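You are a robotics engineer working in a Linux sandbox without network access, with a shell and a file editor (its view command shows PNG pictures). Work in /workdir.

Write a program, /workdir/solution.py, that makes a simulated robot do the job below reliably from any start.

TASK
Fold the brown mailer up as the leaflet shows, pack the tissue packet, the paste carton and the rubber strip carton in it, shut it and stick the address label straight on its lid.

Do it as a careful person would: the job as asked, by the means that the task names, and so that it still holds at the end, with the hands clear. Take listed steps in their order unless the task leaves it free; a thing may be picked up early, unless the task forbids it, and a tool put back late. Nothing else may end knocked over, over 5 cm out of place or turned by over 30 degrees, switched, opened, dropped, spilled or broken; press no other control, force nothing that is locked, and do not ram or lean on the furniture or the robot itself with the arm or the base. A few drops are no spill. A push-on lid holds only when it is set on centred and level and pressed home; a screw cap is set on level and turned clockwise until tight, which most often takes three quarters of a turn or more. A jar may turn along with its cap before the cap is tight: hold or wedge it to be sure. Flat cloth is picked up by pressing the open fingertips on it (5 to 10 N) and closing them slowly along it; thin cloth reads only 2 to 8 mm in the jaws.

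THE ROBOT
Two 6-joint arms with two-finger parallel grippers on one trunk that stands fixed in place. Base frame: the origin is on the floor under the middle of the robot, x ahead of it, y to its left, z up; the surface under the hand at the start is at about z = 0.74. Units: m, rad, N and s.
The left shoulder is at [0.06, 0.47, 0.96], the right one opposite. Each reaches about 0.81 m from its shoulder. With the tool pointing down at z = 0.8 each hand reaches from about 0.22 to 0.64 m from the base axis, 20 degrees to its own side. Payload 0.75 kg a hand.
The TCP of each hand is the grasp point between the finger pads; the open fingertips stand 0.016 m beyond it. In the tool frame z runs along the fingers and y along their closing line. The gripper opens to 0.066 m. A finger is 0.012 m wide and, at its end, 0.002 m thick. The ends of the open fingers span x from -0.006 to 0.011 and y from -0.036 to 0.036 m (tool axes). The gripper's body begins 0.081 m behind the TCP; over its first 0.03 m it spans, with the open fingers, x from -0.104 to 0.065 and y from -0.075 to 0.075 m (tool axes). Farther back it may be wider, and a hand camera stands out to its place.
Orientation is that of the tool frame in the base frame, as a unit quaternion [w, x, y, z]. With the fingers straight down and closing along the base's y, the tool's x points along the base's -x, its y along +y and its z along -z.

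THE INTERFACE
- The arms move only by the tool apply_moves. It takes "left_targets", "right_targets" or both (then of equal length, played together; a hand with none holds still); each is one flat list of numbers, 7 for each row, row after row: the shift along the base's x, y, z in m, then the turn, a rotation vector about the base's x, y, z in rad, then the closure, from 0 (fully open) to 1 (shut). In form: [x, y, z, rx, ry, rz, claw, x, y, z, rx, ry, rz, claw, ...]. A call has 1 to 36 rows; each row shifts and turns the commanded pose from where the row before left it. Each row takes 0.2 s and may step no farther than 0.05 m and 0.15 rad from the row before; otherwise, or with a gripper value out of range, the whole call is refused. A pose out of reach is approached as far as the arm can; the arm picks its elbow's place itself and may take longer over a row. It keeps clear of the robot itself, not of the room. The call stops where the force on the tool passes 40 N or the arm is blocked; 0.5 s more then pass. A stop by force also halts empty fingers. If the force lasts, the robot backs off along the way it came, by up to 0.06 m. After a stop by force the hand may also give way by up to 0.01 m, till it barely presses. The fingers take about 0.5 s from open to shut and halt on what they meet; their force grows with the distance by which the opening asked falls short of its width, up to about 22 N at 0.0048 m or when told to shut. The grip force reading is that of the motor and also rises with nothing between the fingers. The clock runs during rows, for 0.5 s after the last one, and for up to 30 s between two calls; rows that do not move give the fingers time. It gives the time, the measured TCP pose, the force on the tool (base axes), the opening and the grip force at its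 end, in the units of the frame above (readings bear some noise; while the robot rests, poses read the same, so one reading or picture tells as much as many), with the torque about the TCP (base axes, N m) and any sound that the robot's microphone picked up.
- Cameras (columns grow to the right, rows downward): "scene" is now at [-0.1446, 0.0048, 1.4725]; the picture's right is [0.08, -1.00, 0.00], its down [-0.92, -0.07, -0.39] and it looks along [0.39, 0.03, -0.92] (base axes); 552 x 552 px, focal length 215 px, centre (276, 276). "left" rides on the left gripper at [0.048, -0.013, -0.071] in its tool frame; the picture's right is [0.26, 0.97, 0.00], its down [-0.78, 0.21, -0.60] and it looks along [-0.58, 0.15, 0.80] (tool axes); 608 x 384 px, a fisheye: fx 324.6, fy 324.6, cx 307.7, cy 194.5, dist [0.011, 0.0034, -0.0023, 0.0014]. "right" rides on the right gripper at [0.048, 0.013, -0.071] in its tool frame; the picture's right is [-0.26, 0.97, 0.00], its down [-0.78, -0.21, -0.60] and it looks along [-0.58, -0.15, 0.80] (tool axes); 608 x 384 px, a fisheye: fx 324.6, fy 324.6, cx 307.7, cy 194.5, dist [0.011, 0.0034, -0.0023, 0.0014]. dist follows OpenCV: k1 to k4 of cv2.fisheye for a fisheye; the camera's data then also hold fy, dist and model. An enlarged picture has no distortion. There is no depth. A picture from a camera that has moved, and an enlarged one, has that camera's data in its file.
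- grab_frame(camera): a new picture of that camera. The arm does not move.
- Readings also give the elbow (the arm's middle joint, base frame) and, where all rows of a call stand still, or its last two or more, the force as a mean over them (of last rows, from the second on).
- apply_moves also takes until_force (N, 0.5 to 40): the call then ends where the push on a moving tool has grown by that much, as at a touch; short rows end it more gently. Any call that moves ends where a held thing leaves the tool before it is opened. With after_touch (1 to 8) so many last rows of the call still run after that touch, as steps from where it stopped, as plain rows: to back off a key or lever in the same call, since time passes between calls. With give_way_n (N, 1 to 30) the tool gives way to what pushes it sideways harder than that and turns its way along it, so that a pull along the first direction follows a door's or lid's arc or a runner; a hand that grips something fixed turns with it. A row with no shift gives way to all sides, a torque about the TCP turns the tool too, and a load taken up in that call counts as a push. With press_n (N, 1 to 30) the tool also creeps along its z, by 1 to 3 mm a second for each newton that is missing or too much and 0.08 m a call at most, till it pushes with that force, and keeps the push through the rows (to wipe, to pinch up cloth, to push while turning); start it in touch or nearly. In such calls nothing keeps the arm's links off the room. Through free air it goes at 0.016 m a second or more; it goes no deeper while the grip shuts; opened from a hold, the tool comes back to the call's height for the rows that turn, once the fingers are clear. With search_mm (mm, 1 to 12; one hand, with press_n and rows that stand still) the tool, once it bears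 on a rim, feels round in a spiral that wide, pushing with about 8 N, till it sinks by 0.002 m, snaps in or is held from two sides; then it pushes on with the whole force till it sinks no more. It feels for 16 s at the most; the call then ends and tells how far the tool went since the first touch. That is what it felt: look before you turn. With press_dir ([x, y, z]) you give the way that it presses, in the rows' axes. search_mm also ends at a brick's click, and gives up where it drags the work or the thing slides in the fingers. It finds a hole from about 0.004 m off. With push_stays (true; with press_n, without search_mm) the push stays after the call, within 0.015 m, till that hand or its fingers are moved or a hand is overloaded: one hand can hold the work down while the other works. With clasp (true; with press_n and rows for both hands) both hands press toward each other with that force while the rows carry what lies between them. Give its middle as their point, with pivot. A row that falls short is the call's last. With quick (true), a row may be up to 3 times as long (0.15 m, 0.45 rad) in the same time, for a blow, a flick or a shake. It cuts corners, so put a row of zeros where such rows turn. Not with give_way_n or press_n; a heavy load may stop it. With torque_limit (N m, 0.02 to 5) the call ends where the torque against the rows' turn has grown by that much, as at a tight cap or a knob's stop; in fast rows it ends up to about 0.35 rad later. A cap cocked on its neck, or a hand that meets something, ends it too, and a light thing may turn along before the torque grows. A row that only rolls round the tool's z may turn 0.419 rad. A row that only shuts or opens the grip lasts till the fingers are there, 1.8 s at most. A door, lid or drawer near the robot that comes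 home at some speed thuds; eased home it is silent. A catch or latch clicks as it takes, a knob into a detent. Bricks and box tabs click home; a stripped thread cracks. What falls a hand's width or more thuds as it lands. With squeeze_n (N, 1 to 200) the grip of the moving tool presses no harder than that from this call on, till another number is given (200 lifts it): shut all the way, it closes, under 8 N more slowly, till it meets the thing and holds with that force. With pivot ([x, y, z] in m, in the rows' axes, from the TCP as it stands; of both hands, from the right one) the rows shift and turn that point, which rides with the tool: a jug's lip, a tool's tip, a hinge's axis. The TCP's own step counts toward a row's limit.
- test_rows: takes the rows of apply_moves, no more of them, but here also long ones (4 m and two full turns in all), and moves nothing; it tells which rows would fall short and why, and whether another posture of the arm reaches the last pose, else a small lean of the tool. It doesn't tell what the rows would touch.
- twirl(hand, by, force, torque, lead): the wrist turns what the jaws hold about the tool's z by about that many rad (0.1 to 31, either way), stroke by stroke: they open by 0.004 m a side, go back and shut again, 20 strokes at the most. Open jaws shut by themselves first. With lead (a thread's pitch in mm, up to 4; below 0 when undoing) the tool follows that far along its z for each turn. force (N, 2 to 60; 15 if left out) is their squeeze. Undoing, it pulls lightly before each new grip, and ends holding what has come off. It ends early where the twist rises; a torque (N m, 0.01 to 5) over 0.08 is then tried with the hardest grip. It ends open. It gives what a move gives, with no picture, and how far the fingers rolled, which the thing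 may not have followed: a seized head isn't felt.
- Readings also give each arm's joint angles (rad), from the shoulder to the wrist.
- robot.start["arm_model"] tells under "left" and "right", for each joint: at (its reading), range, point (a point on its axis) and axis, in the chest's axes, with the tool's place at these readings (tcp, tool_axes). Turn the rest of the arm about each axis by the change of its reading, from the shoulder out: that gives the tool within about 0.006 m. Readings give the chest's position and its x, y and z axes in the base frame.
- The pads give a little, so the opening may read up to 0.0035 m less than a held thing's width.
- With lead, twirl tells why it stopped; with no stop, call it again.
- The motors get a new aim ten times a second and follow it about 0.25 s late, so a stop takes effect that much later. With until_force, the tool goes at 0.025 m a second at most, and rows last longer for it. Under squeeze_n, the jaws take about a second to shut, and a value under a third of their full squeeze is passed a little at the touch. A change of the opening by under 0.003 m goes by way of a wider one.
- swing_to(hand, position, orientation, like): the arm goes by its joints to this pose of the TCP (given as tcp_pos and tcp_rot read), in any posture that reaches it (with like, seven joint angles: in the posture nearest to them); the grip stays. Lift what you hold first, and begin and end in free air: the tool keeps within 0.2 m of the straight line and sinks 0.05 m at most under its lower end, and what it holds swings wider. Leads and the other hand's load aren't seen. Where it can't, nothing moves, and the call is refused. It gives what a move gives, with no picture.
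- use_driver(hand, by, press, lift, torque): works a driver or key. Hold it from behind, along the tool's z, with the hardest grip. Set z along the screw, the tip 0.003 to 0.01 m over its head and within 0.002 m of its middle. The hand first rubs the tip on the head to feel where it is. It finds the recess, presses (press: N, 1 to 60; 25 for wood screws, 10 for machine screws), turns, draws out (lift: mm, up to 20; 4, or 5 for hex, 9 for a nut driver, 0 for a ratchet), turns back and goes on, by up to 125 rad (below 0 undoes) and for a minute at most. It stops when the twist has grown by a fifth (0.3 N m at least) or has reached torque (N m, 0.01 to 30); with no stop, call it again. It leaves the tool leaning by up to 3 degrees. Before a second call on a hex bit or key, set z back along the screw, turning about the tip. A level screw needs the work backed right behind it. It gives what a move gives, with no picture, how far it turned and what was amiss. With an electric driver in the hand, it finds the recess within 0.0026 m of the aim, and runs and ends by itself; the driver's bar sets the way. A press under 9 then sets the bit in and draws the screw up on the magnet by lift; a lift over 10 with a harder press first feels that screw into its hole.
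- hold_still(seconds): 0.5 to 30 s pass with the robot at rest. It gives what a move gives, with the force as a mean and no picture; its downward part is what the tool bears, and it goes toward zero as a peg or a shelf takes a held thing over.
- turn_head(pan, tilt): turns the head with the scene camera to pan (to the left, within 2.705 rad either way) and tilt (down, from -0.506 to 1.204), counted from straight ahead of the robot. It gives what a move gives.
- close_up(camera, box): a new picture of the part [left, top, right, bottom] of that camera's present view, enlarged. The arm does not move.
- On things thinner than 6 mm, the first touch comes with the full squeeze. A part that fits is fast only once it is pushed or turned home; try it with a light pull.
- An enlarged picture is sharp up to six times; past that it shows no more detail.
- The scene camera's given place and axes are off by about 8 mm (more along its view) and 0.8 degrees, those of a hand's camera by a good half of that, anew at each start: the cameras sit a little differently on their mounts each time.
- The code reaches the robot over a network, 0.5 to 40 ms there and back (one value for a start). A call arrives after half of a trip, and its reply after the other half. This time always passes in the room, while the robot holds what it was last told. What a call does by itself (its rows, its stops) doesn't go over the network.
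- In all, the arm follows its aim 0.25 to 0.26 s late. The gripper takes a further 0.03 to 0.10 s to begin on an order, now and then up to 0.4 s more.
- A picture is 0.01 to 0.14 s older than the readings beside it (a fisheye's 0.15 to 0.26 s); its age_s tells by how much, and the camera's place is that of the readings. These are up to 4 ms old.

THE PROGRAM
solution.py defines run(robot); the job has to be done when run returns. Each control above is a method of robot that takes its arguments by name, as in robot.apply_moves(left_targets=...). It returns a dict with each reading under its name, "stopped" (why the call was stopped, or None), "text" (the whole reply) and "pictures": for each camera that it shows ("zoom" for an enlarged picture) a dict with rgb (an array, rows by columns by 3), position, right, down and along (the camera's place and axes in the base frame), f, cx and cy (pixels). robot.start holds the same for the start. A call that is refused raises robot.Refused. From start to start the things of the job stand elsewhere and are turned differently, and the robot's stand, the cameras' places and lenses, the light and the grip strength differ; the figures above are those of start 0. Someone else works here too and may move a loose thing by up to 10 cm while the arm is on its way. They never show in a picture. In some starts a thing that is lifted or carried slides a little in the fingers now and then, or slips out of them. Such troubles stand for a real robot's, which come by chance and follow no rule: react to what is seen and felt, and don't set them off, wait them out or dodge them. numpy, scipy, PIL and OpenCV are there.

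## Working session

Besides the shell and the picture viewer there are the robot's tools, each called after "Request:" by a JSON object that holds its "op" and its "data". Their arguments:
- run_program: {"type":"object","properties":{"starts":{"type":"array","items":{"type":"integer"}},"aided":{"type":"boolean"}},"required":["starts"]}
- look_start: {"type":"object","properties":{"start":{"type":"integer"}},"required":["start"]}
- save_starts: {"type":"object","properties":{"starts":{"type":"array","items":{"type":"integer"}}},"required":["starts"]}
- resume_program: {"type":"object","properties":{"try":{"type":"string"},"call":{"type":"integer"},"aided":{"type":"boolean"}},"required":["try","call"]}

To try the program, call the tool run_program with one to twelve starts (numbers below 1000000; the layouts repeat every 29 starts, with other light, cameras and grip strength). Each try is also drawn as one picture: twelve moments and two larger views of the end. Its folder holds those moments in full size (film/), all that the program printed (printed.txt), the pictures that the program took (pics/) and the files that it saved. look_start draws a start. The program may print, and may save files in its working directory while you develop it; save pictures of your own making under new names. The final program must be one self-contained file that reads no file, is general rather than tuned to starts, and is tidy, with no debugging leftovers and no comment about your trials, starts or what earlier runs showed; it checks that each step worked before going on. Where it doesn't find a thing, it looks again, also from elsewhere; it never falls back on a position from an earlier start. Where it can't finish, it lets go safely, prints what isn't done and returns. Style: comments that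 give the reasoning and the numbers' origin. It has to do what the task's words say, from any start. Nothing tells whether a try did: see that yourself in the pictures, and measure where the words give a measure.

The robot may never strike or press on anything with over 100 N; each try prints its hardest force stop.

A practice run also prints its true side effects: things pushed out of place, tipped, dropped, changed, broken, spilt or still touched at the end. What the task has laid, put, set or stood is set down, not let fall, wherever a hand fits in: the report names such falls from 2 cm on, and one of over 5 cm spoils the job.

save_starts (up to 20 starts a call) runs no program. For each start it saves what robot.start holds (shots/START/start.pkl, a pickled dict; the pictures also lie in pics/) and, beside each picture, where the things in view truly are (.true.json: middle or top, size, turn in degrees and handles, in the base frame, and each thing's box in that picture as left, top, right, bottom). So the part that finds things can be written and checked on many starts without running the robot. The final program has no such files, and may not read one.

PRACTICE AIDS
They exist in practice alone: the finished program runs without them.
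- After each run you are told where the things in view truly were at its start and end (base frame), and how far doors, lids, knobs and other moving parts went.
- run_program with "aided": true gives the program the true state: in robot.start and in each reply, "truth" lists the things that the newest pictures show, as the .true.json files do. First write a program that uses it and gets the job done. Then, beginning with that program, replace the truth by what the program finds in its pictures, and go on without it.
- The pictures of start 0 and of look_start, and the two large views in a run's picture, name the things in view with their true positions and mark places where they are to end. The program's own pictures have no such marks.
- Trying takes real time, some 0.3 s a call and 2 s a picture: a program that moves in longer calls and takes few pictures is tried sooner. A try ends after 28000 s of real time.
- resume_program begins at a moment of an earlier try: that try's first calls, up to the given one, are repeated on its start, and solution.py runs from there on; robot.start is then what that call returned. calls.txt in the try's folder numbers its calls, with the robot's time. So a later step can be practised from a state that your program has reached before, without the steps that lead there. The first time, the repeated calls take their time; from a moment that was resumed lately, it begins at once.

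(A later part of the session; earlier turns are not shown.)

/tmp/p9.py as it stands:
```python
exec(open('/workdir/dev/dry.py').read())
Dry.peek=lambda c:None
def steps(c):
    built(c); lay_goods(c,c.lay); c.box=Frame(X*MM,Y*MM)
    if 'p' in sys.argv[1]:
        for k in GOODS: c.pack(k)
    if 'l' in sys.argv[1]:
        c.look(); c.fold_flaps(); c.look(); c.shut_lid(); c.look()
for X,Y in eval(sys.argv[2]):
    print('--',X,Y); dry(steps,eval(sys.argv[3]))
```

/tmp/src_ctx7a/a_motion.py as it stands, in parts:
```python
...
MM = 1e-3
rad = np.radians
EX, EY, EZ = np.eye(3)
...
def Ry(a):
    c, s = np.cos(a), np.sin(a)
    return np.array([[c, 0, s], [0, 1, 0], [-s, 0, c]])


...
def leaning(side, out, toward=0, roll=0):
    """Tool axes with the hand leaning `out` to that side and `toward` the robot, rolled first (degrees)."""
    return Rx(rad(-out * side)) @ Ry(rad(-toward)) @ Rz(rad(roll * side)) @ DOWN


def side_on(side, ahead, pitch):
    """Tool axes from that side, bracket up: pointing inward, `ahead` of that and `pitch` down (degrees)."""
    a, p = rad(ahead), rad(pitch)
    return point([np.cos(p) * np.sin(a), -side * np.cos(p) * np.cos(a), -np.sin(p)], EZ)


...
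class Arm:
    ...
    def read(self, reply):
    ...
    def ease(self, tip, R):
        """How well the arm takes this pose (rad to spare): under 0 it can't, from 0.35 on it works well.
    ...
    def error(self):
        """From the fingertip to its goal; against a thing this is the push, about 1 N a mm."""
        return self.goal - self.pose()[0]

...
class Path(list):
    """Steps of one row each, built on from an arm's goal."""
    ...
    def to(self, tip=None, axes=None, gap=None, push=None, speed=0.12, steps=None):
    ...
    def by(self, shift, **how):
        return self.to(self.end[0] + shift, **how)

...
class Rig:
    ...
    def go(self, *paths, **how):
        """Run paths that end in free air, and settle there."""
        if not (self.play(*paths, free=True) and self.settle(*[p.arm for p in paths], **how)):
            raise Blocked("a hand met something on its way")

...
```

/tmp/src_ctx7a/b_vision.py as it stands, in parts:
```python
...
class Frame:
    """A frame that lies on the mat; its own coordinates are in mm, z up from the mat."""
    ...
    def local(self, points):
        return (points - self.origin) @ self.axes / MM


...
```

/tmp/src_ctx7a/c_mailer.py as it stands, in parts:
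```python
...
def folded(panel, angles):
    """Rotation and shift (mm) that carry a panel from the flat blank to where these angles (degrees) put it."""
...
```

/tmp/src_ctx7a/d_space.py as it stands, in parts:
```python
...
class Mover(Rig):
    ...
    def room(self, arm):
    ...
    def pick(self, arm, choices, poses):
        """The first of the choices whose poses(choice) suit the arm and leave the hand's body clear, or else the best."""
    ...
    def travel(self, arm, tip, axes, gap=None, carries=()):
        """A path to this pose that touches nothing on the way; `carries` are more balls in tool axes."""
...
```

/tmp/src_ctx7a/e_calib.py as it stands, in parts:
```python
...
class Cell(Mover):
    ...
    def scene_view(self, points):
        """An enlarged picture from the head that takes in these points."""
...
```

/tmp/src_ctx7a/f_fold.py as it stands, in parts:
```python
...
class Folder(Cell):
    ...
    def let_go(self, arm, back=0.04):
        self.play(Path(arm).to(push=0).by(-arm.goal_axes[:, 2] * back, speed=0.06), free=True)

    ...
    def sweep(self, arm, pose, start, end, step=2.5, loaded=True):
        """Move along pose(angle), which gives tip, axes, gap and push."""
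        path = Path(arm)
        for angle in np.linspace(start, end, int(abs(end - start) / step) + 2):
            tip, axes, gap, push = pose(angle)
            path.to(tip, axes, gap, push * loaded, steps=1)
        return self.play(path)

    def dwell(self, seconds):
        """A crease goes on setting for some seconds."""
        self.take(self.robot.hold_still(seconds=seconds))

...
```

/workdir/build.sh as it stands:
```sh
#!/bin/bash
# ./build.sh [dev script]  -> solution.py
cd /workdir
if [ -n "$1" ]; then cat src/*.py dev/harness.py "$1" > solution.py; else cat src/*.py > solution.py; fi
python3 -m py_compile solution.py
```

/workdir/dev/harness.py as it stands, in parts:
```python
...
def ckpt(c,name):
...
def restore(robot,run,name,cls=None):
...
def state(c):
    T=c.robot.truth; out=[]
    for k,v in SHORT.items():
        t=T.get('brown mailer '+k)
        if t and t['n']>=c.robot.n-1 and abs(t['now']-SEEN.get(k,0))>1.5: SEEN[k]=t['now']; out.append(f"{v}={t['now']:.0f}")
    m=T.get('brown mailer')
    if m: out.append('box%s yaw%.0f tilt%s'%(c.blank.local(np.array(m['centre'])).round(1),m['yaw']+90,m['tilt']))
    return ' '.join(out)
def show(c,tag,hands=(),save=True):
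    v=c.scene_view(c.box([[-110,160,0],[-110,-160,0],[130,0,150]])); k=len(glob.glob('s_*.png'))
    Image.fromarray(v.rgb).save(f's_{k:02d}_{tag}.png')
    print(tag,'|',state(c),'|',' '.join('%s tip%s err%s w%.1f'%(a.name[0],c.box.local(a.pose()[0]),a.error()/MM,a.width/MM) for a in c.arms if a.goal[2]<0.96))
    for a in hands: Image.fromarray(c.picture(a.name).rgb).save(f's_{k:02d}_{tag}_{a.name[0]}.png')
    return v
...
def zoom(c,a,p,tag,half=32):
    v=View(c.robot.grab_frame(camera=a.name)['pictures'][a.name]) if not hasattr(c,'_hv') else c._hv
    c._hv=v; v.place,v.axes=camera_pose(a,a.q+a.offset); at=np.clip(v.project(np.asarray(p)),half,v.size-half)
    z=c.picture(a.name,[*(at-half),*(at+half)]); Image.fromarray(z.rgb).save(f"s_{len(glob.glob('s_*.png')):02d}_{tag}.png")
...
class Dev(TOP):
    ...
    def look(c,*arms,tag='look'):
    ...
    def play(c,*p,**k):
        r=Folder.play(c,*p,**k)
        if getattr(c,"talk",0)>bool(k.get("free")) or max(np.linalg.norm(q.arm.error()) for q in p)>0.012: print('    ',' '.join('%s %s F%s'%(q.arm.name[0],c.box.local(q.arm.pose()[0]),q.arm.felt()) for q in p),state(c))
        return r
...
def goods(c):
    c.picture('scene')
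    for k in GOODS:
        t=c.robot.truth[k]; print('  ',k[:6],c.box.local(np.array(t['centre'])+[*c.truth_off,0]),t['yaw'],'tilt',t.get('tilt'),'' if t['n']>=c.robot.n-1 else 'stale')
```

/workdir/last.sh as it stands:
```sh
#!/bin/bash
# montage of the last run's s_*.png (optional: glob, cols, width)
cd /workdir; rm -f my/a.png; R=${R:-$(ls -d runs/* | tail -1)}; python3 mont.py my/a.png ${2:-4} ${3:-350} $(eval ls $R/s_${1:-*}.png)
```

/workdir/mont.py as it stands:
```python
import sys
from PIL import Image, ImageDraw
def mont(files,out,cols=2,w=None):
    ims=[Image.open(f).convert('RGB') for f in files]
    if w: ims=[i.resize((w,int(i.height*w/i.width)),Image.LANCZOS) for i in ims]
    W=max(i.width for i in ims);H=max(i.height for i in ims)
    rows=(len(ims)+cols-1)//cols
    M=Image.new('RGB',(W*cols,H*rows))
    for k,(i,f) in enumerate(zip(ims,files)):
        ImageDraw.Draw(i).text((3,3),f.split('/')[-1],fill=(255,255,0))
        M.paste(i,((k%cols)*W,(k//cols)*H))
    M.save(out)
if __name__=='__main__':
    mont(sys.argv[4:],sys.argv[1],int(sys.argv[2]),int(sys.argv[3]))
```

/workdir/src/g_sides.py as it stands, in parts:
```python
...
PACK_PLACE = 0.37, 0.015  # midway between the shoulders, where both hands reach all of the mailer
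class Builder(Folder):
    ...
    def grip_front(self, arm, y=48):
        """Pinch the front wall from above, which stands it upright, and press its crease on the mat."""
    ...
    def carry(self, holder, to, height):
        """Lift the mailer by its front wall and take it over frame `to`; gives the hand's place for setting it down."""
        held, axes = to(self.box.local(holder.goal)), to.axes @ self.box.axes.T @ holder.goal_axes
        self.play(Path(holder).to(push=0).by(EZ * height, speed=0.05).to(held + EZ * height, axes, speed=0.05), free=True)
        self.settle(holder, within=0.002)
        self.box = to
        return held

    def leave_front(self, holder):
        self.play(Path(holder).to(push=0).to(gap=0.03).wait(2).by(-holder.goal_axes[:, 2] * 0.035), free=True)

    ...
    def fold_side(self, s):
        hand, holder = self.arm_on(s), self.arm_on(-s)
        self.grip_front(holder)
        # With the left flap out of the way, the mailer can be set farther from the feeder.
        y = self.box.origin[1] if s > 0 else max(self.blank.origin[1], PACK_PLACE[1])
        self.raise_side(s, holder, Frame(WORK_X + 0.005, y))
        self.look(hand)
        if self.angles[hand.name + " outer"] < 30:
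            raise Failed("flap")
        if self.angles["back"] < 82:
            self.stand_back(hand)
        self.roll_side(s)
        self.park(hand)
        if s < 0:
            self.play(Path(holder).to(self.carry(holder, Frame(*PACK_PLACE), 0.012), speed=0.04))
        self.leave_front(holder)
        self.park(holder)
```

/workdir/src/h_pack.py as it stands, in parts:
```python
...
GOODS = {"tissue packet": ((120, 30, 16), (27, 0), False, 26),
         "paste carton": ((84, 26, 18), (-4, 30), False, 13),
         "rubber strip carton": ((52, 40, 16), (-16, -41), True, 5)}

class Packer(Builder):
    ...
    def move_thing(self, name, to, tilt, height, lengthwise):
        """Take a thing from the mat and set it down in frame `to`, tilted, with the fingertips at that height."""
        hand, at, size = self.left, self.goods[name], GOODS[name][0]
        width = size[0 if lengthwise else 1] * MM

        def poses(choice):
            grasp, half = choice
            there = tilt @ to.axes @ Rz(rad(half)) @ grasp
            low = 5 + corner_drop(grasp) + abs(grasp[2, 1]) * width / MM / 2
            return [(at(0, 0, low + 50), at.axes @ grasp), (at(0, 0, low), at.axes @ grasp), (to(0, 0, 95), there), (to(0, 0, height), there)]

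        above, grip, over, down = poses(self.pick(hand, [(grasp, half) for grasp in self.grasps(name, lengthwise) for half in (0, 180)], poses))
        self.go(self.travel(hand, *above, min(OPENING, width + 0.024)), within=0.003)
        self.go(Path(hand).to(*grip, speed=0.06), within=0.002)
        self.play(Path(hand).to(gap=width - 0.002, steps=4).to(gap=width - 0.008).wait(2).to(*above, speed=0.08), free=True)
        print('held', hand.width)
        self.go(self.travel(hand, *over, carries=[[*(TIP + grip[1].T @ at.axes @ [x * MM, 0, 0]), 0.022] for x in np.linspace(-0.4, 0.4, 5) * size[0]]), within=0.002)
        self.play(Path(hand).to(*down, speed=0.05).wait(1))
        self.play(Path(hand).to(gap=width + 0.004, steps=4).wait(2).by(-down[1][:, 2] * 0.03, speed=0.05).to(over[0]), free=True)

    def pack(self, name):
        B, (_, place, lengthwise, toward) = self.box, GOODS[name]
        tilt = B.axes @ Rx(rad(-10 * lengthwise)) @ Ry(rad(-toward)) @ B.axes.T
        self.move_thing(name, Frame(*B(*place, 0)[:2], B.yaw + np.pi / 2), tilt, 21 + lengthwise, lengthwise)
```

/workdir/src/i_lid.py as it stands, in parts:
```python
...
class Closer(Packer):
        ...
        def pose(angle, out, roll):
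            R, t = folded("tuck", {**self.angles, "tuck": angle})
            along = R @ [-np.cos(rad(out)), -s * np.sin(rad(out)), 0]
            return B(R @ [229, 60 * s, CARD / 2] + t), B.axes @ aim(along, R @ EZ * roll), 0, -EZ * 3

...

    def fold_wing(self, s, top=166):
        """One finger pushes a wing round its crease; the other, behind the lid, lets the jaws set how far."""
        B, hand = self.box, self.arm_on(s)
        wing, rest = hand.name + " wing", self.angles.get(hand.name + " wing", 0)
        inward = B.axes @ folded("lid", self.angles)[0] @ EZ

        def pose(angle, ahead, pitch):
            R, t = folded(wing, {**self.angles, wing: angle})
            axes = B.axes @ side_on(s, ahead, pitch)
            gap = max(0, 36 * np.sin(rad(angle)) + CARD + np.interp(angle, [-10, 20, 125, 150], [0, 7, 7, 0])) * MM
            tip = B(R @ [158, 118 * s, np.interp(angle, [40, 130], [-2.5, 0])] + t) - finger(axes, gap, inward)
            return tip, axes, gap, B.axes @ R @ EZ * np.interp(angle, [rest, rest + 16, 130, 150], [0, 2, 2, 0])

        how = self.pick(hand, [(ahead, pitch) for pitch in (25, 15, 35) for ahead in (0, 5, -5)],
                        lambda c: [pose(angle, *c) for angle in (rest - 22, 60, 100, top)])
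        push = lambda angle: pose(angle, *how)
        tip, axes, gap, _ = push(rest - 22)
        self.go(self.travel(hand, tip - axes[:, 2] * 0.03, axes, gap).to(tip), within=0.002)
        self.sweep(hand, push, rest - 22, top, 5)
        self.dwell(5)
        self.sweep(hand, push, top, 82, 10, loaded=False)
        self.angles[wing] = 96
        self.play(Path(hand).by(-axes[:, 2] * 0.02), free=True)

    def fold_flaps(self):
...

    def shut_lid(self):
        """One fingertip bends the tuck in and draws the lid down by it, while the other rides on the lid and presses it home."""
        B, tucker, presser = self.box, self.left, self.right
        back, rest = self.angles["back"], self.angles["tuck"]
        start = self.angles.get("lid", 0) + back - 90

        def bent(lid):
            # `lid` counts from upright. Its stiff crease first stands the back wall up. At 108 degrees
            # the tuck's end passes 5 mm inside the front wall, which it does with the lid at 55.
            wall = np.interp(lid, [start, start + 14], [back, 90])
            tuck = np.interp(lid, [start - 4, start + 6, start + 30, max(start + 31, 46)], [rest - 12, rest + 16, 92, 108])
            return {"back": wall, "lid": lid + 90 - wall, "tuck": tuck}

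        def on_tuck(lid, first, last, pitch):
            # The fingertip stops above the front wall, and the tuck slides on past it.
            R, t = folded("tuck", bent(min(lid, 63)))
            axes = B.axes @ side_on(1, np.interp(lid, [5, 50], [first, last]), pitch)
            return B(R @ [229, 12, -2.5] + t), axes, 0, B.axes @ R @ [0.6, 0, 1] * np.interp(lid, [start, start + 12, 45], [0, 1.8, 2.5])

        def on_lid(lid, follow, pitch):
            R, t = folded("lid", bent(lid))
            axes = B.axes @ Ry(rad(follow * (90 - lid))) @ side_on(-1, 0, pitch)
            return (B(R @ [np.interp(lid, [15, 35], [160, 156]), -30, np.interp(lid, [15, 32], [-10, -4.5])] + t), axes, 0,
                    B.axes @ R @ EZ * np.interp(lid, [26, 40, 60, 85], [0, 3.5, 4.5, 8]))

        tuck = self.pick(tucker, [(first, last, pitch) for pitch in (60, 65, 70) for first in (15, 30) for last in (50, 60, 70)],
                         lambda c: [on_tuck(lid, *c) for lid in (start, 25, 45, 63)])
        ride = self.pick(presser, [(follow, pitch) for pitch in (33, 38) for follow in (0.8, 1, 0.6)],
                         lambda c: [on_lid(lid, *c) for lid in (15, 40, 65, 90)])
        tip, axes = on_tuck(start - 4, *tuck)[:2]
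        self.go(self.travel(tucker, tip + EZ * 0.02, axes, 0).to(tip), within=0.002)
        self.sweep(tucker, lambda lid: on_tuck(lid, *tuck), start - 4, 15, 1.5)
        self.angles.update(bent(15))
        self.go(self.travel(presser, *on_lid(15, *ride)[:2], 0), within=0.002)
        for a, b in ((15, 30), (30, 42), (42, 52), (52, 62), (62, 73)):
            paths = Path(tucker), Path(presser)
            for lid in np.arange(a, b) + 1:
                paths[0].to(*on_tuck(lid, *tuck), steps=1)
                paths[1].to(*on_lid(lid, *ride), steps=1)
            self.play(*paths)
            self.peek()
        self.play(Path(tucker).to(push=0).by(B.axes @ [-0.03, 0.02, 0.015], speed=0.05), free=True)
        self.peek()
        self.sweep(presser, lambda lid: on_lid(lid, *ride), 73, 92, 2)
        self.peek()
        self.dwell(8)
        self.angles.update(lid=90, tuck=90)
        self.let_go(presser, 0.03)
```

```bash
cd /workdir
python3 - <<'EOF'
p='/workdir/src/i_lid.py'; s=open(p).read()
s=s.replace("def fold_wing(self, s, top=166)","def fold_wing(self, s, top=160)").replace("self.angles[wing] = 96","self.angles[wing] = 94")
s=s[:s.index("    def shut_lid")]+'''    def shut_lid(self):
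        """One fingertip bends the tuck in and draws the lid down by it, while the other rides on the lid and presses it home."""
        B, tucker, presser = self.box, self.left, self.right
        back, rest = self.angles["back"], self.angles["tuck"]
        start = self.angles.get("lid", 0) + back - 90

        def bent(k):
            # From k = 46 on, k is the lid's angle from upright; its stiff crease has stood the back wall up by then.
            # At 111 degrees the tuck's end passes 6 to 11 mm inside the front wall, which it does with the lid at 55.
            lid, wall = np.interp(k, [0, 46, 100], [start - 3, 46, 100]), np.interp(k, [3, 16], [back, 90])
            return {"back": wall, "lid": lid + 90 - wall, "tuck": np.interp(k, [0, 9, 28, 46], [rest - 13, rest + 16, 94, 111])}

        def on_tuck(k, first, last, pitch):
            # The fingertip stops above the front wall, and the tuck slides on past it.
            R, t = folded("tuck", bent(min(k, 61)))
            axes = B.axes @ side_on(1, np.interp(bent(k)["lid"], [5, 50], [first, last]), pitch)
            return B(R @ [229, 0, -2.5] + t), axes, 0, B.axes @ R @ [0.3, 0, 1] * np.interp(k, [3, 15, 45], [0, 1.8, 2.8])

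        def on_lid(k, follow, pitch):
            R, t = folded("lid", bent(k))
            axes = B.axes @ Ry(rad(follow * (90 - bent(k)["lid"]))) @ side_on(-1, 0, pitch)
            return (B(R @ [157, -25, np.interp(k, [20, 36], [-11, -5])] + t), axes, 0,
                    B.axes @ R @ EZ * np.interp(k, [30, 42, 60, 85], [0, 2, 3, 8]))

        tuck = self.pick(tucker, [(first, last, pitch) for pitch in (60, 65, 70) for first in (15, 30) for last in (50, 60, 70)],
                         lambda c: [on_tuck(k, *c) for k in (0, 25, 45, 61)])
        ride = self.pick(presser, [(follow, pitch) for pitch in (30, 35) for follow in (0.8, 1, 0.6)],
                         lambda c: [on_lid(k, *c) for k in (20, 40, 65, 90)])
        tip, axes = on_tuck(0, *tuck)[:2]
        self.go(self.travel(tucker, tip - axes[:, 2] * 0.02, axes, 0).to(tip), within=0.002)
        self.sweep(tucker, lambda k: on_tuck(k, *tuck), 0, 20, 1.5)
        self.angles.update(bent(20))
        self.go(self.travel(presser, *on_lid(20, *ride)[:2], 0), within=0.002)
        for a, b in ((20, 42), (42, 52), (52, 62), (62, 73)):
            paths = Path(tucker), Path(presser)
            for k in np.arange(a, b) + 1:
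                paths[0].to(*on_tuck(k, *tuck), steps=1)
                paths[1].to(*on_lid(k, *ride), steps=1)
            self.play(*paths)
            self.peek()
        self.play(Path(tucker).to(push=0).by(B.axes @ [-0.03, 0.02, 0.015], speed=0.05), free=True)
        self.sweep(presser, lambda k: on_lid(k, *ride), 73, 92, 2)
        self.peek()
        self.dwell(8)
        self.angles.update(bent(90), tuck=90)
        self.let_go(presser, 0.03)
'''
open(p,'w').write(s)
p='/workdir/src/h_pack.py'; s=open(p).read()
s=s.replace("(-4, 30), False, 13","(-4, 26), False, 13").replace("(-16, -41), True","(-16, -43), True").replace("-10 * lengthwise","-8 * lengthwise").replace("21 + lengthwise","21 + 4 * lengthwise").replace("low = 5 +","low = 6 +").replace("        print('held', hand.width)\n","")
open(p,'w').write(s)
p='/workdir/src/g_sides.py'; s=open(p).read()
s=s.replace('''            self.play(Path(holder).to(self.carry(holder, Frame(*PACK_PLACE), 0.012), speed=0.04))
        self.leave_front(holder)''','''            self.carry_to_pack(holder)
        self.leave_front(holder)''')
s=s.replace('''    def leave_front(self, holder):''','''    def carry_to_pack(self, holder):
        """Leaves the front wall leaning out as far as its ears allow, which gives the tuck 5 mm more room."""
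        self.play(Path(holder).to(self.carry(holder, Frame(*PACK_PLACE), 0.012), speed=0.04).to(push=-EZ * 5)
                  .by(-EX * 0.004, axes=Ry(rad(-5)) @ holder.goal_axes, steps=4))

    def leave_front(self, holder):''')
open(p,'w').write(s)
EOF
cat > dev/e1.py <<'EOF'
def peek(c): print('   peek',state(c),'|',' '.join('%s%s e%s'%(a.name[0],c.box.local(a.pose()[0]),a.error()/MM) for a in c.arms if a.goal[2]<0.96))
Dev.peek=peek
def run(robot):
    c=restore(robot,'067_start14','right',Dev); c.talk=0
    c.look(); c.grip_front(c.left); c.carry_to_pack(c.left); c.leave_front(c.left); c.look(); print(c.box.origin/MM)
    for k in GOODS:
        c.pack(k); c.look(tag=k[:5])
    goods(c); ckpt(c,'packed')
    c.fold_flaps(); c.look(tag='flaps'); ckpt(c,'flaps')
    c.shut_lid(); c.look(tag='shut'); show(c,'shut'); c.dwell(20); c.look(tag='shut'); ckpt(c,'shut')
    L=c.blank(70,-320,75); print([t for k,t in c.robot.truth.items() if 'label' in k])
    for k,(tip,ax) in enumerate(((L+[-0.07,0,0.03],leaning(-1,0,50)),(L+[-0.01,0.1,0.0],side_on(1,0,25)),(L+[-0.01,-0.11,-0.0],side_on(-1,0,15)))):
        if c.right.ease(tip,ax)<0: print('no',k); continue
        c.go(c.travel(c.right,tip,ax,0.066),within=0.003); del c.__dict__['_hv' if hasattr(c,'_hv') else 'talk']; zoom(c,c.right,L,'lab',75)
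EOF
./build.sh; python3 /tmp/p9.py l "[(370,15)]" "[17]" | cut -c1-700; ./build.sh dev/e1.py
```

```text
-- 370 15
17 129s 
```

Request:
{"op": "resume_program", "data": {"try": "067_start14", "call": 221, "aided": true}}

```text
start 14: the program ran to its end; ended at 992 s after 107 calls; force stops 0; side effects: none; picture: runs/072_start14/film.png
truly, at the start (base frame, m): brown mailer middle [0.391, -0.117, 0.75], turned -90.0 degrees; tissue packet middle [0.559, 0.278, 0.757], turned 71.0 degrees; brown mailer inside top [0.395, -0.117, 0.752], turned -90.0 degrees; paste carton middle [0.428, 0.303, 0.758], turned -174.0 degrees; rubber strip carton middle [0.442, 0.24, 0.757], turned 36.0 degrees; address label middle [0.461, -0.437, 0.824], turned -90.0 degrees; brown mailer front wall middle [0.314, -0.116, 0.75], turned to 0.0 degrees (shut 90.0, open 0.0); brown mailer right front ear middle [0.315, -0.227, 0.75], turned to -0.0 degrees (shut 90.0, open 0.0); brown mailer right outer wall middle [0.39, -0.239, 0.75], turned to 0.0 degrees (shut 90.0, open 0.0); brown mailer left front ear middle [0.316, -0.006, 0.75], turned to -0.0 degrees (shut 90.0, open 0.0); brown mailer left inner wall middle [0.392, 0.069, 0.75], turned to -0.0 degrees (shut 90.0, open 0.0); brown mailer back wall middle [0.467, -0.117, 0.75], turned to -0.0 degrees (shut 90.0, open 0.0); packing board middle [0.463, -0.117, 0.744], turned -90.0 degrees; brown mailer right wall top middle [0.39, -0.272, 0.75], turned to -0.0 degrees (shut 90.0, open 0.0); brown mailer left wall top middle [0.392, 0.038, 0.75], turned to -0.0 degrees (shut 90.0, open 0.0); brown mailer left outer wall middle [0.391, 0.006, 0.75], turned to 0.0 degrees (shut 90.0, open 0.0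)
truly, at the end (base frame, m): brown mailer middle [0.367, 0.017, 0.75], turned -92.0 degrees; tissue packet middle [0.394, 0.023, 0.76], turned -95.0 degrees; brown mailer inside top [0.371, 0.017, 0.752], turned -92.0 degrees; paste carton middle [0.366, 0.042, 0.761], turned 86.0 degrees; address label middle [0.461, -0.437, 0.824], turned -90.0 degrees; label feeder middle [0.522, -0.437, 0.786], turned -90.0 degrees; bare wing panel middle [0.439, -0.745, 0.753], turned 90.0 degrees; ring weight middle [0.57, -0.76, 0.75], turned -90.0 degrees; bare tail panel middle [0.44, -0.82, 0.753], turned -90.0 degrees; ring weight middle [0.635, -0.76, 0.75], turned -90.0 degrees; ring weight middle [0.57, -0.825, 0.75], turned -90.0 degrees; ring weight middle [0.635, -0.825, 0.75], turned -90.0 degrees; bare wing panel middle [0.439, -0.9, 0.753], turned -90.0 degrees; brown mailer left wall top middle [0.37, 0.107, 0.809], turned to 83.7 degrees (shut 90.0, open 0.0); brown mailer left outer wall middle [0.37, 0.111, 0.78], turned to 89.5 degrees (shut 90.0, open 0.0)
truly, parts that move: brown mailer front wall turns from 90 (shut) to 0 (open) degrees: 0 at the start, 0 to 88.7 on the way, 85.8 at the end; brown mailer right front ear turns from 90 (shut) to 0 (open) degrees: -0 at the start, -0 to 89.4 on the way, 89.4 at the end; brown mailer right outer wall turns from 90 (shut) to 0 (open) degrees: 0 at the start, 0 to 89.5 on the way, 89.5 at the end; brown mailer left front ear turns from 90 (shut) to 0 (open) degrees: -0 at the start, -0 to 89.4 on the way, 89.4 at the end; brown mailer left inner wall turns from 90 (shut) to 0 (open) degrees: -0 at the start, -0 to 95.5 on the way, 95.5 at the end; brown mailer back wall turns from 90 (shut) to 0 (open)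 degrees: -0 at the start, -0 to 91.3 on the way, 91.3 at the end; brown mailer right wall top turns from 90 (shut) to 0 (open) degrees: -0 at the start, -0 to 93.3 on the way, 92.6 at the end; brown mailer left wall top turns from 90 (shut) to 0 (open) degrees: -0 at the start, -0 to 83.8 on the way, 83.7 at the end
look rw=-2 F=88 B=84 Lid=1 Tk=1 lfe=89 lbe=89 lo=90 lt=84 li=95 rfe=89 rbe=89 ro=90 rt=93 ri=86 [-9.3 46.4  1. ] yaw-1 tilt0
look rw=-2 F=89 B=84 Tk=1 lfe=89 lbe=89 lo=90 lt=84 li=95 rfe=89 rbe=89 ro=90 rt=93 ri=86 [-38.2 131.7   1. ] yaw-2 tilt0
[366.2  14.4 749. ]
tissu rw=-2 F=89 B=84 Tk=1 lfe=89 lbe=89 lo=90 lt=84 li=95 rfe=89 rbe=89 ro=90 rt=93 ri=86 [-38.2 131.7   1. ] yaw-2 tilt0
paste rw=-2 F=86 B=84 Lid=-1 Tk=1 lfe=89 lbe=89 lo=90 lt=84 li=95 rfe=89 rbe=89 ro=90 rt=93 ri=86 [-40.3 132.7   1. ] yaw-2 tilt0
rubbe rw=-2 F=86 B=84 Lid=-1 Tk=1 lfe=89 lbe=89 lo=90 lt=84 li=95 rfe=89 rbe=89 ro=90 rt=93 ri=86 [-40.3 132.7   1. ] yaw-2 tilt0
   tissue [25.8  5.9 11. ] -95.0 tilt 0 
   paste  [-2.8 22.9 12. ] 87.0 tilt 0 
   rubber [-14.5 -42.5  24. ] 90.0 tilt 24 
CKPT packed call 266 t=778.4
look rw=-2 F=86 B=84 Lid=-1 Tk=55 lfe=89 lbe=89 lo=90 lt=84 li=95 lw=94 rfe=89 rbe=89 ro=90 rt=93 ri=86 [-38.3 132.7   1. ] yaw0 tilt0
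flaps rw=95 F=86 B=82 Lid=-1 Tk=59 lfe=89 lbe=89 lo=90 lt=84 li=95 lw=94 rfe=89 rbe=89 ro=90 rt=93 ri=86 [-36.3 132.8   1. ] yaw0 tilt0
CKPT flaps call 299 t=889.6
   peek F=86 B=91 Lid=39 Tk=103 box[-36.3 132.8   1. ] yaw0 tilt0 | l[-33.    0.2 101.3] e[ 0.5 -0.2  1.9] r[ 16.2 -25.6 101.2] e[2.3 0.6 1.1]
   peek Lid=51 Tk=108 box[-36.3 132.8   1. ] yaw0 tilt0 | l[-38.5   0.6  84.9] e[ 1.  -0.6  1.2] r[  7.3 -26.   94.7] e[3.6 1.  1.3]
   peek Lid=62 box[-36.3 132.8   1. ] yaw0 tilt0 | l[-42.7   1.4  69.1] e[ 2.  -1.4  3.4] r[  1.2 -25.5  86.5] e[3.9 0.5 2.6]
   peek Lid=78 Tk=98 box[-32.3 133.9   1. ] yaw-1 tilt0 | l[-43.    1.6  68.1] e[ 2.3 -1.6  4.5] r[ -7.  -26.6  73.3] e[7.2 1.6 7.1]
   peek Lid=92 Tk=88 box[-32.3 133.9   1. ] yaw-2 tilt0 | l[-71.5  19.7  87.8] e[ 0.8  0.3 -0.2] r[ -8.6 -26.   60.1] e[4.5 1.  3.8]
shut rw=95 F=86 B=90 Lid=92 Tk=88 lfe=89 lbe=89 lo=90 lt=84 li=96 lw=94 rfe=89 rbe=89 ro=90 rt=93 ri=87 [-32.3 133.9   1. ] yaw-2 tilt0
shut | lfe=89 rfe=89 box[-32.3 133.9   1. ] yaw-2 tilt0 | 
shut rw=95 F=86 B=90 Lid=92 Tk=88 lfe=89 lbe=89 lo=90 lt=84 li=96 lw=94 rfe=89 rbe=89 ro=90 rt=93 ri=87 [-32.3 133.9   1. ] yaw-2 tilt0
CKPT shut call 319 t=970.7
[{'name': 'address label', 'centre': [0.461, -0.437, 0.824], 'size': [0.076, 0.045, 0.0], 'yaw': -90.0, 'tilt': 0, 'foot_top_z': [0.824, 0.825], 'n': 319}, {'name': 'label feeder', 'centre': [0.522, -0.437, 0.786], 'size': [0.12, 0.118, 0.075], 'yaw': -90.0, 'tilt': 0, 'foot_top_z': [0.749, 0.824], 'n': 319}]
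no 0
```

```bash
cd /workdir && cp -r src /tmp/src_ctx8a; ./last.sh '*' 3 480
```

```text
(no output)
```

View /workdir/my/a.png

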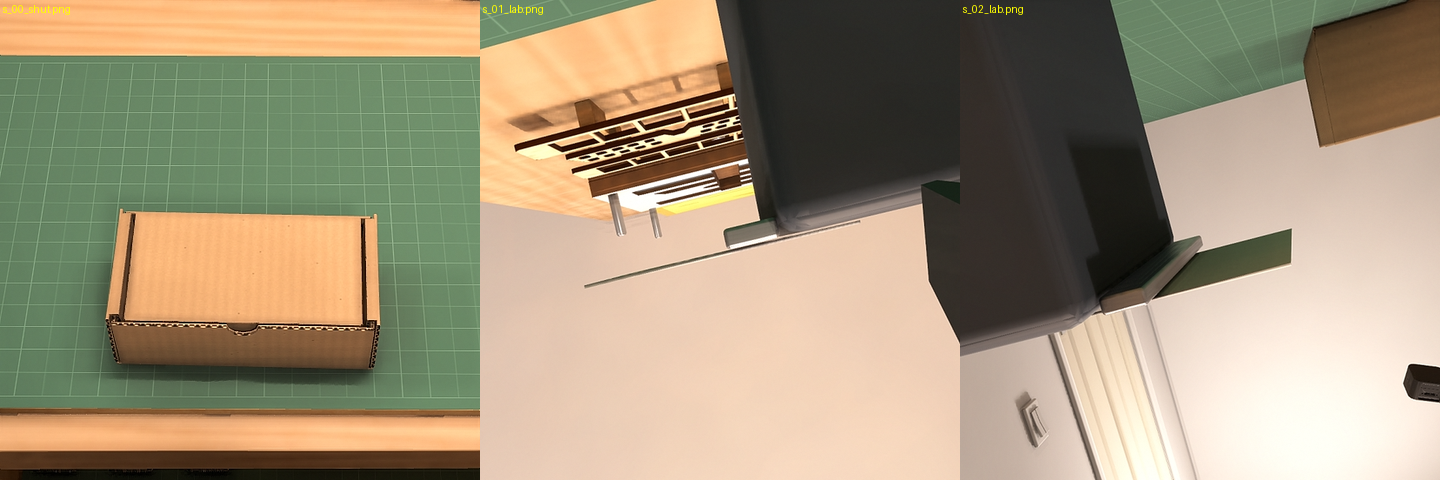

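```bash
cd /workdir && cat src/b_vision.py src/e_calib.py; ls pics my | head -80
```

```text
# ---------------------------------------------------------------- pictures

class View:
    """A picture with its camera's place and axes (columns: right, down, along)."""

    def __init__(self, data):
        self.rgb = np.asarray(data["rgb"])
        self.place = np.array(data["position"], float)
        self.axes = Rotation.from_matrix(np.array([data["right"], data["down"], data["along"]]).T).as_matrix()
        self.f = np.array([data["f"], data.get("fy", data["f"])])
        self.centre = np.array([data["cx"], data["cy"]]) - 0.5
        self.dist = data.get("dist")
        self.size = np.array(self.rgb.shape[1::-1])
        self.smooth = cv2.GaussianBlur(self.rgb.astype(np.float32), (0, 0), 0.7)

    def project(self, points, nudge=None):
        """Pixels of points; `nudge` shifts and turns the camera first."""
        place, axes = self.place, self.axes
        if nudge is not None:
            place, axes = place + nudge[:3], turn(nudge[3:6]) @ axes
        P = (points - place) @ axes
        if self.dist is None:
            scale = 1 / np.maximum(P[..., 2], 1e-3)
        else:
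            r = np.maximum(np.hypot(P[..., 0], P[..., 1]), 1e-9)
            angle = np.arctan2(r, P[..., 2])
            scale = angle * np.polyval([*self.dist[::-1], 1], angle**2) / r
        return P[..., :2] * scale[..., None] * self.f + self.centre

    def shift(self, nudge):
        self.place, self.axes = self.place + nudge[:3], turn(nudge[3:6]) @ self.axes

    def holds(self, pixels):
        return np.all((pixels > 1) & (pixels < self.size - 2), axis=-1)

    def colours(self, pixels):
        at = [pixels[..., 1], pixels[..., 0]]
        return np.stack([map_coordinates(self.smooth[..., c], at, order=1, mode="nearest") for c in range(3)], -1)

    def find_edges(self, points, along, inner, reach, strength):
        """Seek each model edge point up to `reach` pixels across its edge.

        `inner` holds points on the thing's side of the edge. strength(far in, in, out, far out)
        rates a place by the colours beside it. Gives: found, pixel, outward normal.
        """
        at = self.project(points)
        tangent = self.project(points + along * 1e-4) - at
        normal = tangent[:, ::-1] * [1, -1] / np.maximum(np.linalg.norm(tangent, axis=1), 1e-9)[:, None]
        normal *= np.sign(np.sum((at - self.project(inner)) * normal, axis=1))[:, None]
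        s = np.arange(-reach - 2.5, reach + 2.6, 0.5)
        line = at[:, None] + normal[:, None] * s[:, None]
        c = self.colours(line)
        score = strength(c[:, :-10], c[:, 4:-6], c[:, 6:-4], c[:, 10:]) * self.holds(line[:, 5:-5])
        k = np.clip(score.argmax(1), 1, score.shape[1] - 2)
        a, b, d = (score[np.arange(len(k)), k + j] for j in (-1, 0, 1))
        peak = s[5:-5][k] + 0.5 * np.clip(0.5 * (a - d) / np.minimum(a - 2 * b + d, -1e-6), -1, 1)
        return b > 6, at + normal * peak[:, None], normal


def redness(c):
    """About 0.12 on card and on the wooden table, -0.15 on the green mat, under any of the lights."""
    return (c[..., 0] - c[..., 1]) / (c[..., 0] + c[..., 1] + 30)


def card_on_mat(far_in, inside, outside, far_out):
    return (inside[..., 0] - outside[..., 0]) * (redness(far_in) > 0.04) * (redness(far_out) < -0.04)


def dark_on_light(far_in, inside, outside, far_out):
    return (outside.max(-1) - inside.max(-1)) * (far_in.max(-1) < 0.6 * far_out.max(-1)) * (far_out.max(-1) > 90)


def robust_fit(residuals, spread, scale, start=None, pull=None):
    """Gauss-Newton with outliers damped beyond `scale` and a prior of this spread about `pull`.

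    Gives the unknowns, the residuals, and the information matrix of the data alone.
    """
    spread = np.asarray(spread, float)
    x = np.zeros(len(spread)) if start is None else np.array(start, float)
    pull = np.zeros(len(spread)) if pull is None else pull
    for _ in range(4):
        r = residuals(x)
        J = np.column_stack([(residuals(x + d) - r) / 1e-6 for d in np.eye(len(x)) * 1e-6])
        JW = J.T / (1 + (r / scale) ** 2)
        x = x - np.linalg.solve(JW @ J + np.diag(spread**-2), JW @ r + (x - pull) / spread**2)
    return x, residuals(x), JW @ J


def fit_camera(view, points, along, inner, strength, reaches, spread):
    """Move the view's camera until the model's edges lie on the picture's.

    Gives the number of edge points that agree within a pixel, and the information matrix.
    """
    moved = np.zeros(6)
    for reach in reaches:
        found, at, normal = view.find_edges(points, along, inner, reach, strength)
        if found.sum() < 12:
            return 0, None
        across = lambda x: np.sum((view.project(points[found], x) - at[found]) * normal[found], axis=1)
        x, r, information = robust_fit(across, spread, max(0.7, reach / 4), pull=-moved)
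        view.shift(x)
        moved += x
    return int(np.sum(abs(r) < 1)), information


# ---------------------------------------------------------------- the flat blank

MAT_Z = 0.749
CARD = 2.6     # mm
# Left half of the blank's outline in mm from the floor panel's middle, measured in rectified
# pictures, in pieces that run with the card on their right. The last two are the slot's sides.
OUTLINE = [
    [(-102.9, 90), (-102, 108), (-87.3, 133.1), (-54.2, 133.1)],
    [(-48.8, 128), (-48.8, 151)],
    [(-44.8, 153), (-41.8, 213.7), (-10, 213.7)],
    [(10, 213.7), (41.8, 213.7), (44.8, 153)],
    [(48.8, 151), (48.8, 128)],
    [(54.2, 133.1), (87.3, 133.1), (102, 108), (102.9, 90)],
    [(110, 92), (115.5, 103), (122, 110.9), (131, 119.3), (147.2, 130.7), (173.2, 130.7), (190.3, 82)],
    [(197, 77.4), (226, 77.4)],
    [(-11, 84.3), (11, 84.3)],
    [(11, 88.9), (-11, 88.9)]]


class Frame:
    """A frame that lies on the mat; its own coordinates are in mm, z up from the mat."""

    def __init__(self, x, y, yaw=0.0):
        self.origin, self.yaw, self.axes = np.array([x, y, MAT_Z]), yaw, Rz(yaw)

    def __call__(self, *xyz):
        local = np.asarray(xyz[0] if len(xyz) == 1 else xyz, float)
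        return self.origin + local @ self.axes.T * MM

    def local(self, points):
        return (points - self.origin) @ self.axes / MM


def outline_edges(frame):
    """Points every 3 mm on the flat blank's upper edge, their tangents, and points just inside."""
    rows = []
    for piece in OUTLINE:
        for a, b in zip(np.array(piece), np.array(piece[1:])):
            length, t = np.linalg.norm(b - a), unit(b - a)
            for s in np.linspace(2.5, length - 2.5, max(1, int((length - 4) / 3))):
                p = a + t * s
                rows.append([[*p, CARD], [*(p + t), CARD], [p[0] + t[1], p[1] - t[0], CARD]])
    rows = frame(np.concatenate([rows, np.array(rows) * [1, -1, 1]]))
    return rows[:, 0], (rows[:, 1] - rows[:, 0]) / MM, rows[:, 2]


def outline_match(view, frame, margin, nudges):
    """For each nudge of the camera, how much card lies inside the outline and mat outside it."""
    points, _, inner = (v[::3] for v in outline_edges(frame))
    red = redness(view.smooth)
    kind = (red > 0.04) * 1.0 - (red < -0.04)
    scores = []
    for nudge in nudges:
        total = 0
        for sign in (1, -1):
            at = view.project(points + (inner - points) * margin * sign, nudge)
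            at = at[view.holds(at)].round().astype(int)
            total += sign * kind[at[:, 1], at[:, 0]].sum()
        scores.append(total)
    return np.array(scores)


def finger_edges(gap):
    """Points on the outlines of both fingers as their camera sees them, in tool axes.

    The tip's corners and the edges' slopes were triangulated from pictures at several openings.
    """
    rows = []
    for s in (1, -1):
        y = gap / 2
        for start, way, lengths in (((8.4 * MM, y, 16 * MM), (-1, 0, 0), np.linspace(1.5, 8.3, 8)),
                                    ((-1.4 * MM, y, 16 * MM), (-0.356, 0.098, -1), np.linspace(2, 35, 16)),
                                    ((8.4 * MM, y + 2 * MM, 16 * MM), (0.203, 0.429, -1), np.linspace(2, 30, 16))):
            for length in lengths * MM:
                rows.append(np.array([start + np.array(way) * length, unit(way), (2 * MM, y + 4 * MM, -5 * MM)]) * [1, s, 1])
    return tuple(np.array(rows).transpose(1, 0, 2))


# ---------------------------------------------------------------- calibration

def nominal_mount(side):
    """The hand camera's given place and axes in the tool frame."""
    axes = [[0.2562 * side, 0.9666, 0], [-0.776, 0.2054 * side, -0.5964], [-0.5765, 0.1531 * side, 0.8027]]
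    return np.array([48.2, -12.75 * side, -71.4]) * MM, Rotation.from_matrix(np.array(axes).T).as_matrix()


def camera_pose(arm, q):
    tcp, R = forward(arm.side, q)[:2]
    return tcp + R @ arm.mount[0], R @ arm.mount[1]


class Cell(Mover):
    """The robot with its cameras and joints calibrated against the blank."""

    def __init__(self, robot):
        super().__init__(robot)
        self.head = None       # the scene camera's calibrated place and axes
        self.head_view = None

    def hand_view(self, arm, box=None):
        view = self.picture(arm.name)
        view.place, view.axes = camera_pose(arm, arm.q + arm.offset)
        return view

    def scene_view(self, points):
        """An enlarged picture from the head that takes in these points."""
        at = self.head_view.project(np.asarray(points))
        half = np.clip(np.ptp(at, axis=0).max() / 2 + 2, 46, 275)     # 46: sixfold, the sharpest
        middle = np.clip((at.min(0) + at.max(0)) / 2, half, self.head_view.size - half)
        view = self.picture("scene", [*(middle - half), *(middle + half)])
        if self.head is not None:
            view.place, view.axes = self.head
        return view

    def aside(self, *arms):
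        """Hands up and out to their own sides, where they hide nothing from the head."""
        paths = []
        for arm in arms or self.arms:
            path = Path(arm)
            path.by(EZ * max(0.0, 0.9 - arm.goal[2]))
            paths.append(path.to([0.27, 0.43 * arm.side, 0.97], Rx(rad(-15 * arm.side)) @ DOWN, speed=0.16))
        self.play(*paths, free=True)

    def find_blank(self):
        """The blank's place as the uncalibrated head camera has it."""
        self.take(self.robot.turn_head(pan=0.0, tilt=0.95))
        self.head_view = self.picture("scene")
        frame = Frame(0.33, 0)
        for reach_x, reach_y, step, margin in ((0.2, 0.25, 0.008, 8), (0.012, 0.012, 0.002, 3)):
            view = self.scene_view([frame(-110 - reach_x / MM, 220 + reach_y / MM, 0),
                                    frame(255 + reach_x / MM, -220 - reach_y / MM, 0),
                                    frame(-110 - reach_x / MM, -220 - reach_y / MM, 0)])
            shifts = np.array([[x, y, 0, 0, 0, 0] for x in np.arange(-reach_x, reach_x, step)
                               for y in np.arange(-reach_y, reach_y, step)])
            best = shifts[outline_match(view, frame, margin, shifts).argmax()]
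            frame = Frame(*(frame.origin - best[:3])[:2])
        place, axes = view.place, view.axes
        agree, _ = fit_camera(view, *outline_edges(frame), card_on_mat, (16, 10, 6, 3, 2),
                              [0.03, 0.03, 0.008, 0.015, 0.015, 0.2])
        if agree < 90:
            raise Failed("the flat mailer wasn't found")
        # Carry the fitted blank back into the frame of the camera's given pose.
        back = axes @ view.axes.T
        origin = place + back @ (frame.origin - view.place)
        self.blank = self.box = Frame(origin[0], origin[1], np.arctan2(back[1, 0], back[0, 0]))

    def calibrate_mount(self, arm):
        """Find the hand camera's place on the hand from the outline of its open fingers."""
        view = self.picture(arm.name)
        view.place, view.axes = nominal_mount(arm.side)
        agree, _ = fit_camera(view, *finger_edges(arm.width), dark_on_light, (45, 35, 25, 15, 8, 4, 3),
                              [0.015] * 3 + [0.012] * 3)
        if agree >= 55:
            arm.mount = view.place, view.axes
        return agree >= 55

    def sight_blank(self, arm, first):
        """Joint readings, the hand camera's pose as the blank's outline gives it, and its certainty."""
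        view = self.hand_view(arm)
        if first:
            # The wrist's roll may be read 6 degrees off: search before fitting.
            tcp, R = forward(arm.side, arm.q + arm.offset)[:2]
            nudges = np.array([[*(tcp + turn(R[:, 2] * a) @ (view.place - tcp) - view.place + [x, y, 0]), *(R[:, 2] * a)]
                               for a in np.arange(-0.16, 0.17, 0.04) for x in np.arange(-0.035, 0.036, 0.007)
                               for y in np.arange(-0.035, 0.036, 0.007)])
            view.shift(nudges[outline_match(view, self.blank, 6, nudges).argmax()])
        agree, information = fit_camera(view, *outline_edges(self.blank), card_on_mat, (24, 16, 10, 6, 3, 3),
                                        [0.03] * 3 + [0.1] * 3)
        return (arm.q.copy(), view.place, view.axes, information) if agree >= 70 else None

    def solve_offsets(self, sights):
        """Joint offsets of both arms and the blank's true place that best explain the sights."""
        blank, terms = self.blank, []
        for k, arm in enumerate(self.arms):
            for q, place, axes, information in sights[arm.name]:
                # The picture's own doubt (0.4 px), and some 1.5 to 3 mrad of play in each joint.
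                _, _, ax, at = forward(arm.side, q)
                J = np.r_[np.cross(ax, place - at).T, ax.T] * [0.001, 0.001, 0.001, 0.003, 0.003, 0.003]
                doubt = 0.16 * np.linalg.inv(information + np.eye(6)) + J @ J.T
                terms.append((k, arm, q, place, axes, np.linalg.cholesky(np.linalg.inv(doubt)).T))

        def misfit(x):
            out = []
            for k, arm, q, place, axes, weight in terms:
                p, R = camera_pose(arm, q + x[6 * k:6 * k + 6])
                seen = blank.origin + [x[12], x[13], 0] + Rz(x[14]) @ (place - blank.origin)
                out.append(weight @ np.r_[seen - p, rotvec(Rz(x[14]) @ axes @ R.T)])
            return np.concatenate(out)

        x, r, _ = robust_fit(misfit, [0.01, 0.02, 0.02, 0.04, 0.04, 0.08] * 2 + [0.015, 0.015, 0.02], 3)
        return x, r

    def calibrate(self):
        """Look at the blank from working postures, and learn the arms' and cameras' errors from it."""
        self.aside()
        self.find_blank()
        sights = {arm.name: [] for arm in self.arms}
        # Tip (x, y, z in mm, y to the hand's own side), lean outward, lean forward, roll (degrees).
        postures = [(10, 130, 130, 25, 0, 0), (30, 115, 80, 30, 10, 30), (20, 110, 70, 45, 0, -30),
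                    (10, 120, 60, 30, -20, 70), (40, 110, 60, 35, 15, -75), (110, 110, 70, 35, -20, 0),
                    (-10, 125, 60, 15, 10, 10), (80, 120, 80, 50, -10, 45)]
        for x, y, z, out, ahead, roll in postures:
            paths = []
            for arm in self.arms:
                tip = self.blank(x, y * arm.side, z)
                poses = [(tip + [further, 0, higher], leaning(arm.side, out + more, -ahead, roll))
                         for higher in (0, 0.04) for further in (0, 0.03, 0.06) for more in (0, 10, -10, 20)]
                poses = [pose for pose in poses if self.leeway(arm, *pose, OPENING) > 0.012]
                tip, axes = arm.choose(poses, lambda pose: [pose]) if poses else (tip, None)
                if poses and arm.ease(tip, axes) > 0.2:
                    paths.append(self.travel(arm, tip, axes, OPENING))
            self.play(*paths, free=True)
            for arm in self.arms:
                if arm.mount is None and not self.calibrate_mount(arm):
                    continue
                sight = self.sight_blank(arm, first=not sights[arm.name])
                if sight:
                    sights[arm.name].append(sight)
            if any(sights.values()):
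                found, misfit = self.solve_offsets(sights)
                for k, arm in enumerate(self.arms):
                    arm.offset = found[6 * k:6 * k + 6]
                    arm.let_be()
        if min(len(s) for s in sights.values()) < 4:
            raise Failed("the hand cameras couldn't be calibrated on the mailer")
        self.sights, self.misfit = sights, misfit
        self.blank = self.box = Frame(*(self.blank.origin[:2] + found[12:14]), self.blank.yaw + found[14])
        self.park()
        self.calibrate_head()

    def calibrate_head(self):
        view = self.scene_view(self.blank([[-110, 220, 0], [-110, -220, 0], [255, 0, 0]]))
        shifts = np.array([[x, y, 0, 0, 0, 0] for x in np.arange(-0.04, 0.04, 0.003) for y in np.arange(-0.04, 0.04, 0.003)])
        view.shift(shifts[outline_match(view, self.blank, 4, shifts).argmax()])
        agree, _ = fit_camera(view, *outline_edges(self.blank), card_on_mat, (16, 10, 6, 3, 2), [0.04] * 3 + [0.06] * 3)
        if agree < 90:
            raise Failed("the head camera couldn't be calibrated on the mailer")
        self.head = self.head_view.place, self.head_view.axes = view.place, view.axes
my:
a.png
b.png
f0.png
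f1.png
f10.png
f11.png
f12.png
f13.png
f14.png
f2.png
f3.png
f4.png
f5.png
f6.png
f7.png
f8.png
f9.png
fing.pkl
pnp.pkl

pics:
```

```bash
cd /workdir && cat > dev/e1.py <<'EOF'
def run(robot):
    c=restore(robot,'072_start14','shut',Dev); c.talk=0
    L=c.blank(90,-320,75)
    v=c.scene_view([L+[0.06,0.06,0],L-[0.06,0.06,0]]); Image.fromarray(v.rgb).save('s_00.png'); pickle.dump((v.rgb,v.place,v.axes,v.f,v.centre),open('lab.pkl','wb'))
    f=c.blank(300,0,120)
    v=c.scene_view([f+[0,0.2,0.1],f-[0,0.2,0.1]]); Image.fromarray(v.rgb).save('s_01.png')
    k=2
    for tip,ax in ((L+[-0.02,0,0.05],leaning(-1,0,0)),(L+[-0.02,0,0.03],leaning(-1,0,30))):
        c.go(c.travel(c.right,tip,ax,0.066),within=0.003); zoom(c,c.right,L,'lab',110)
EOF
./build.sh dev/e1.py
```

```text
(no output)
```

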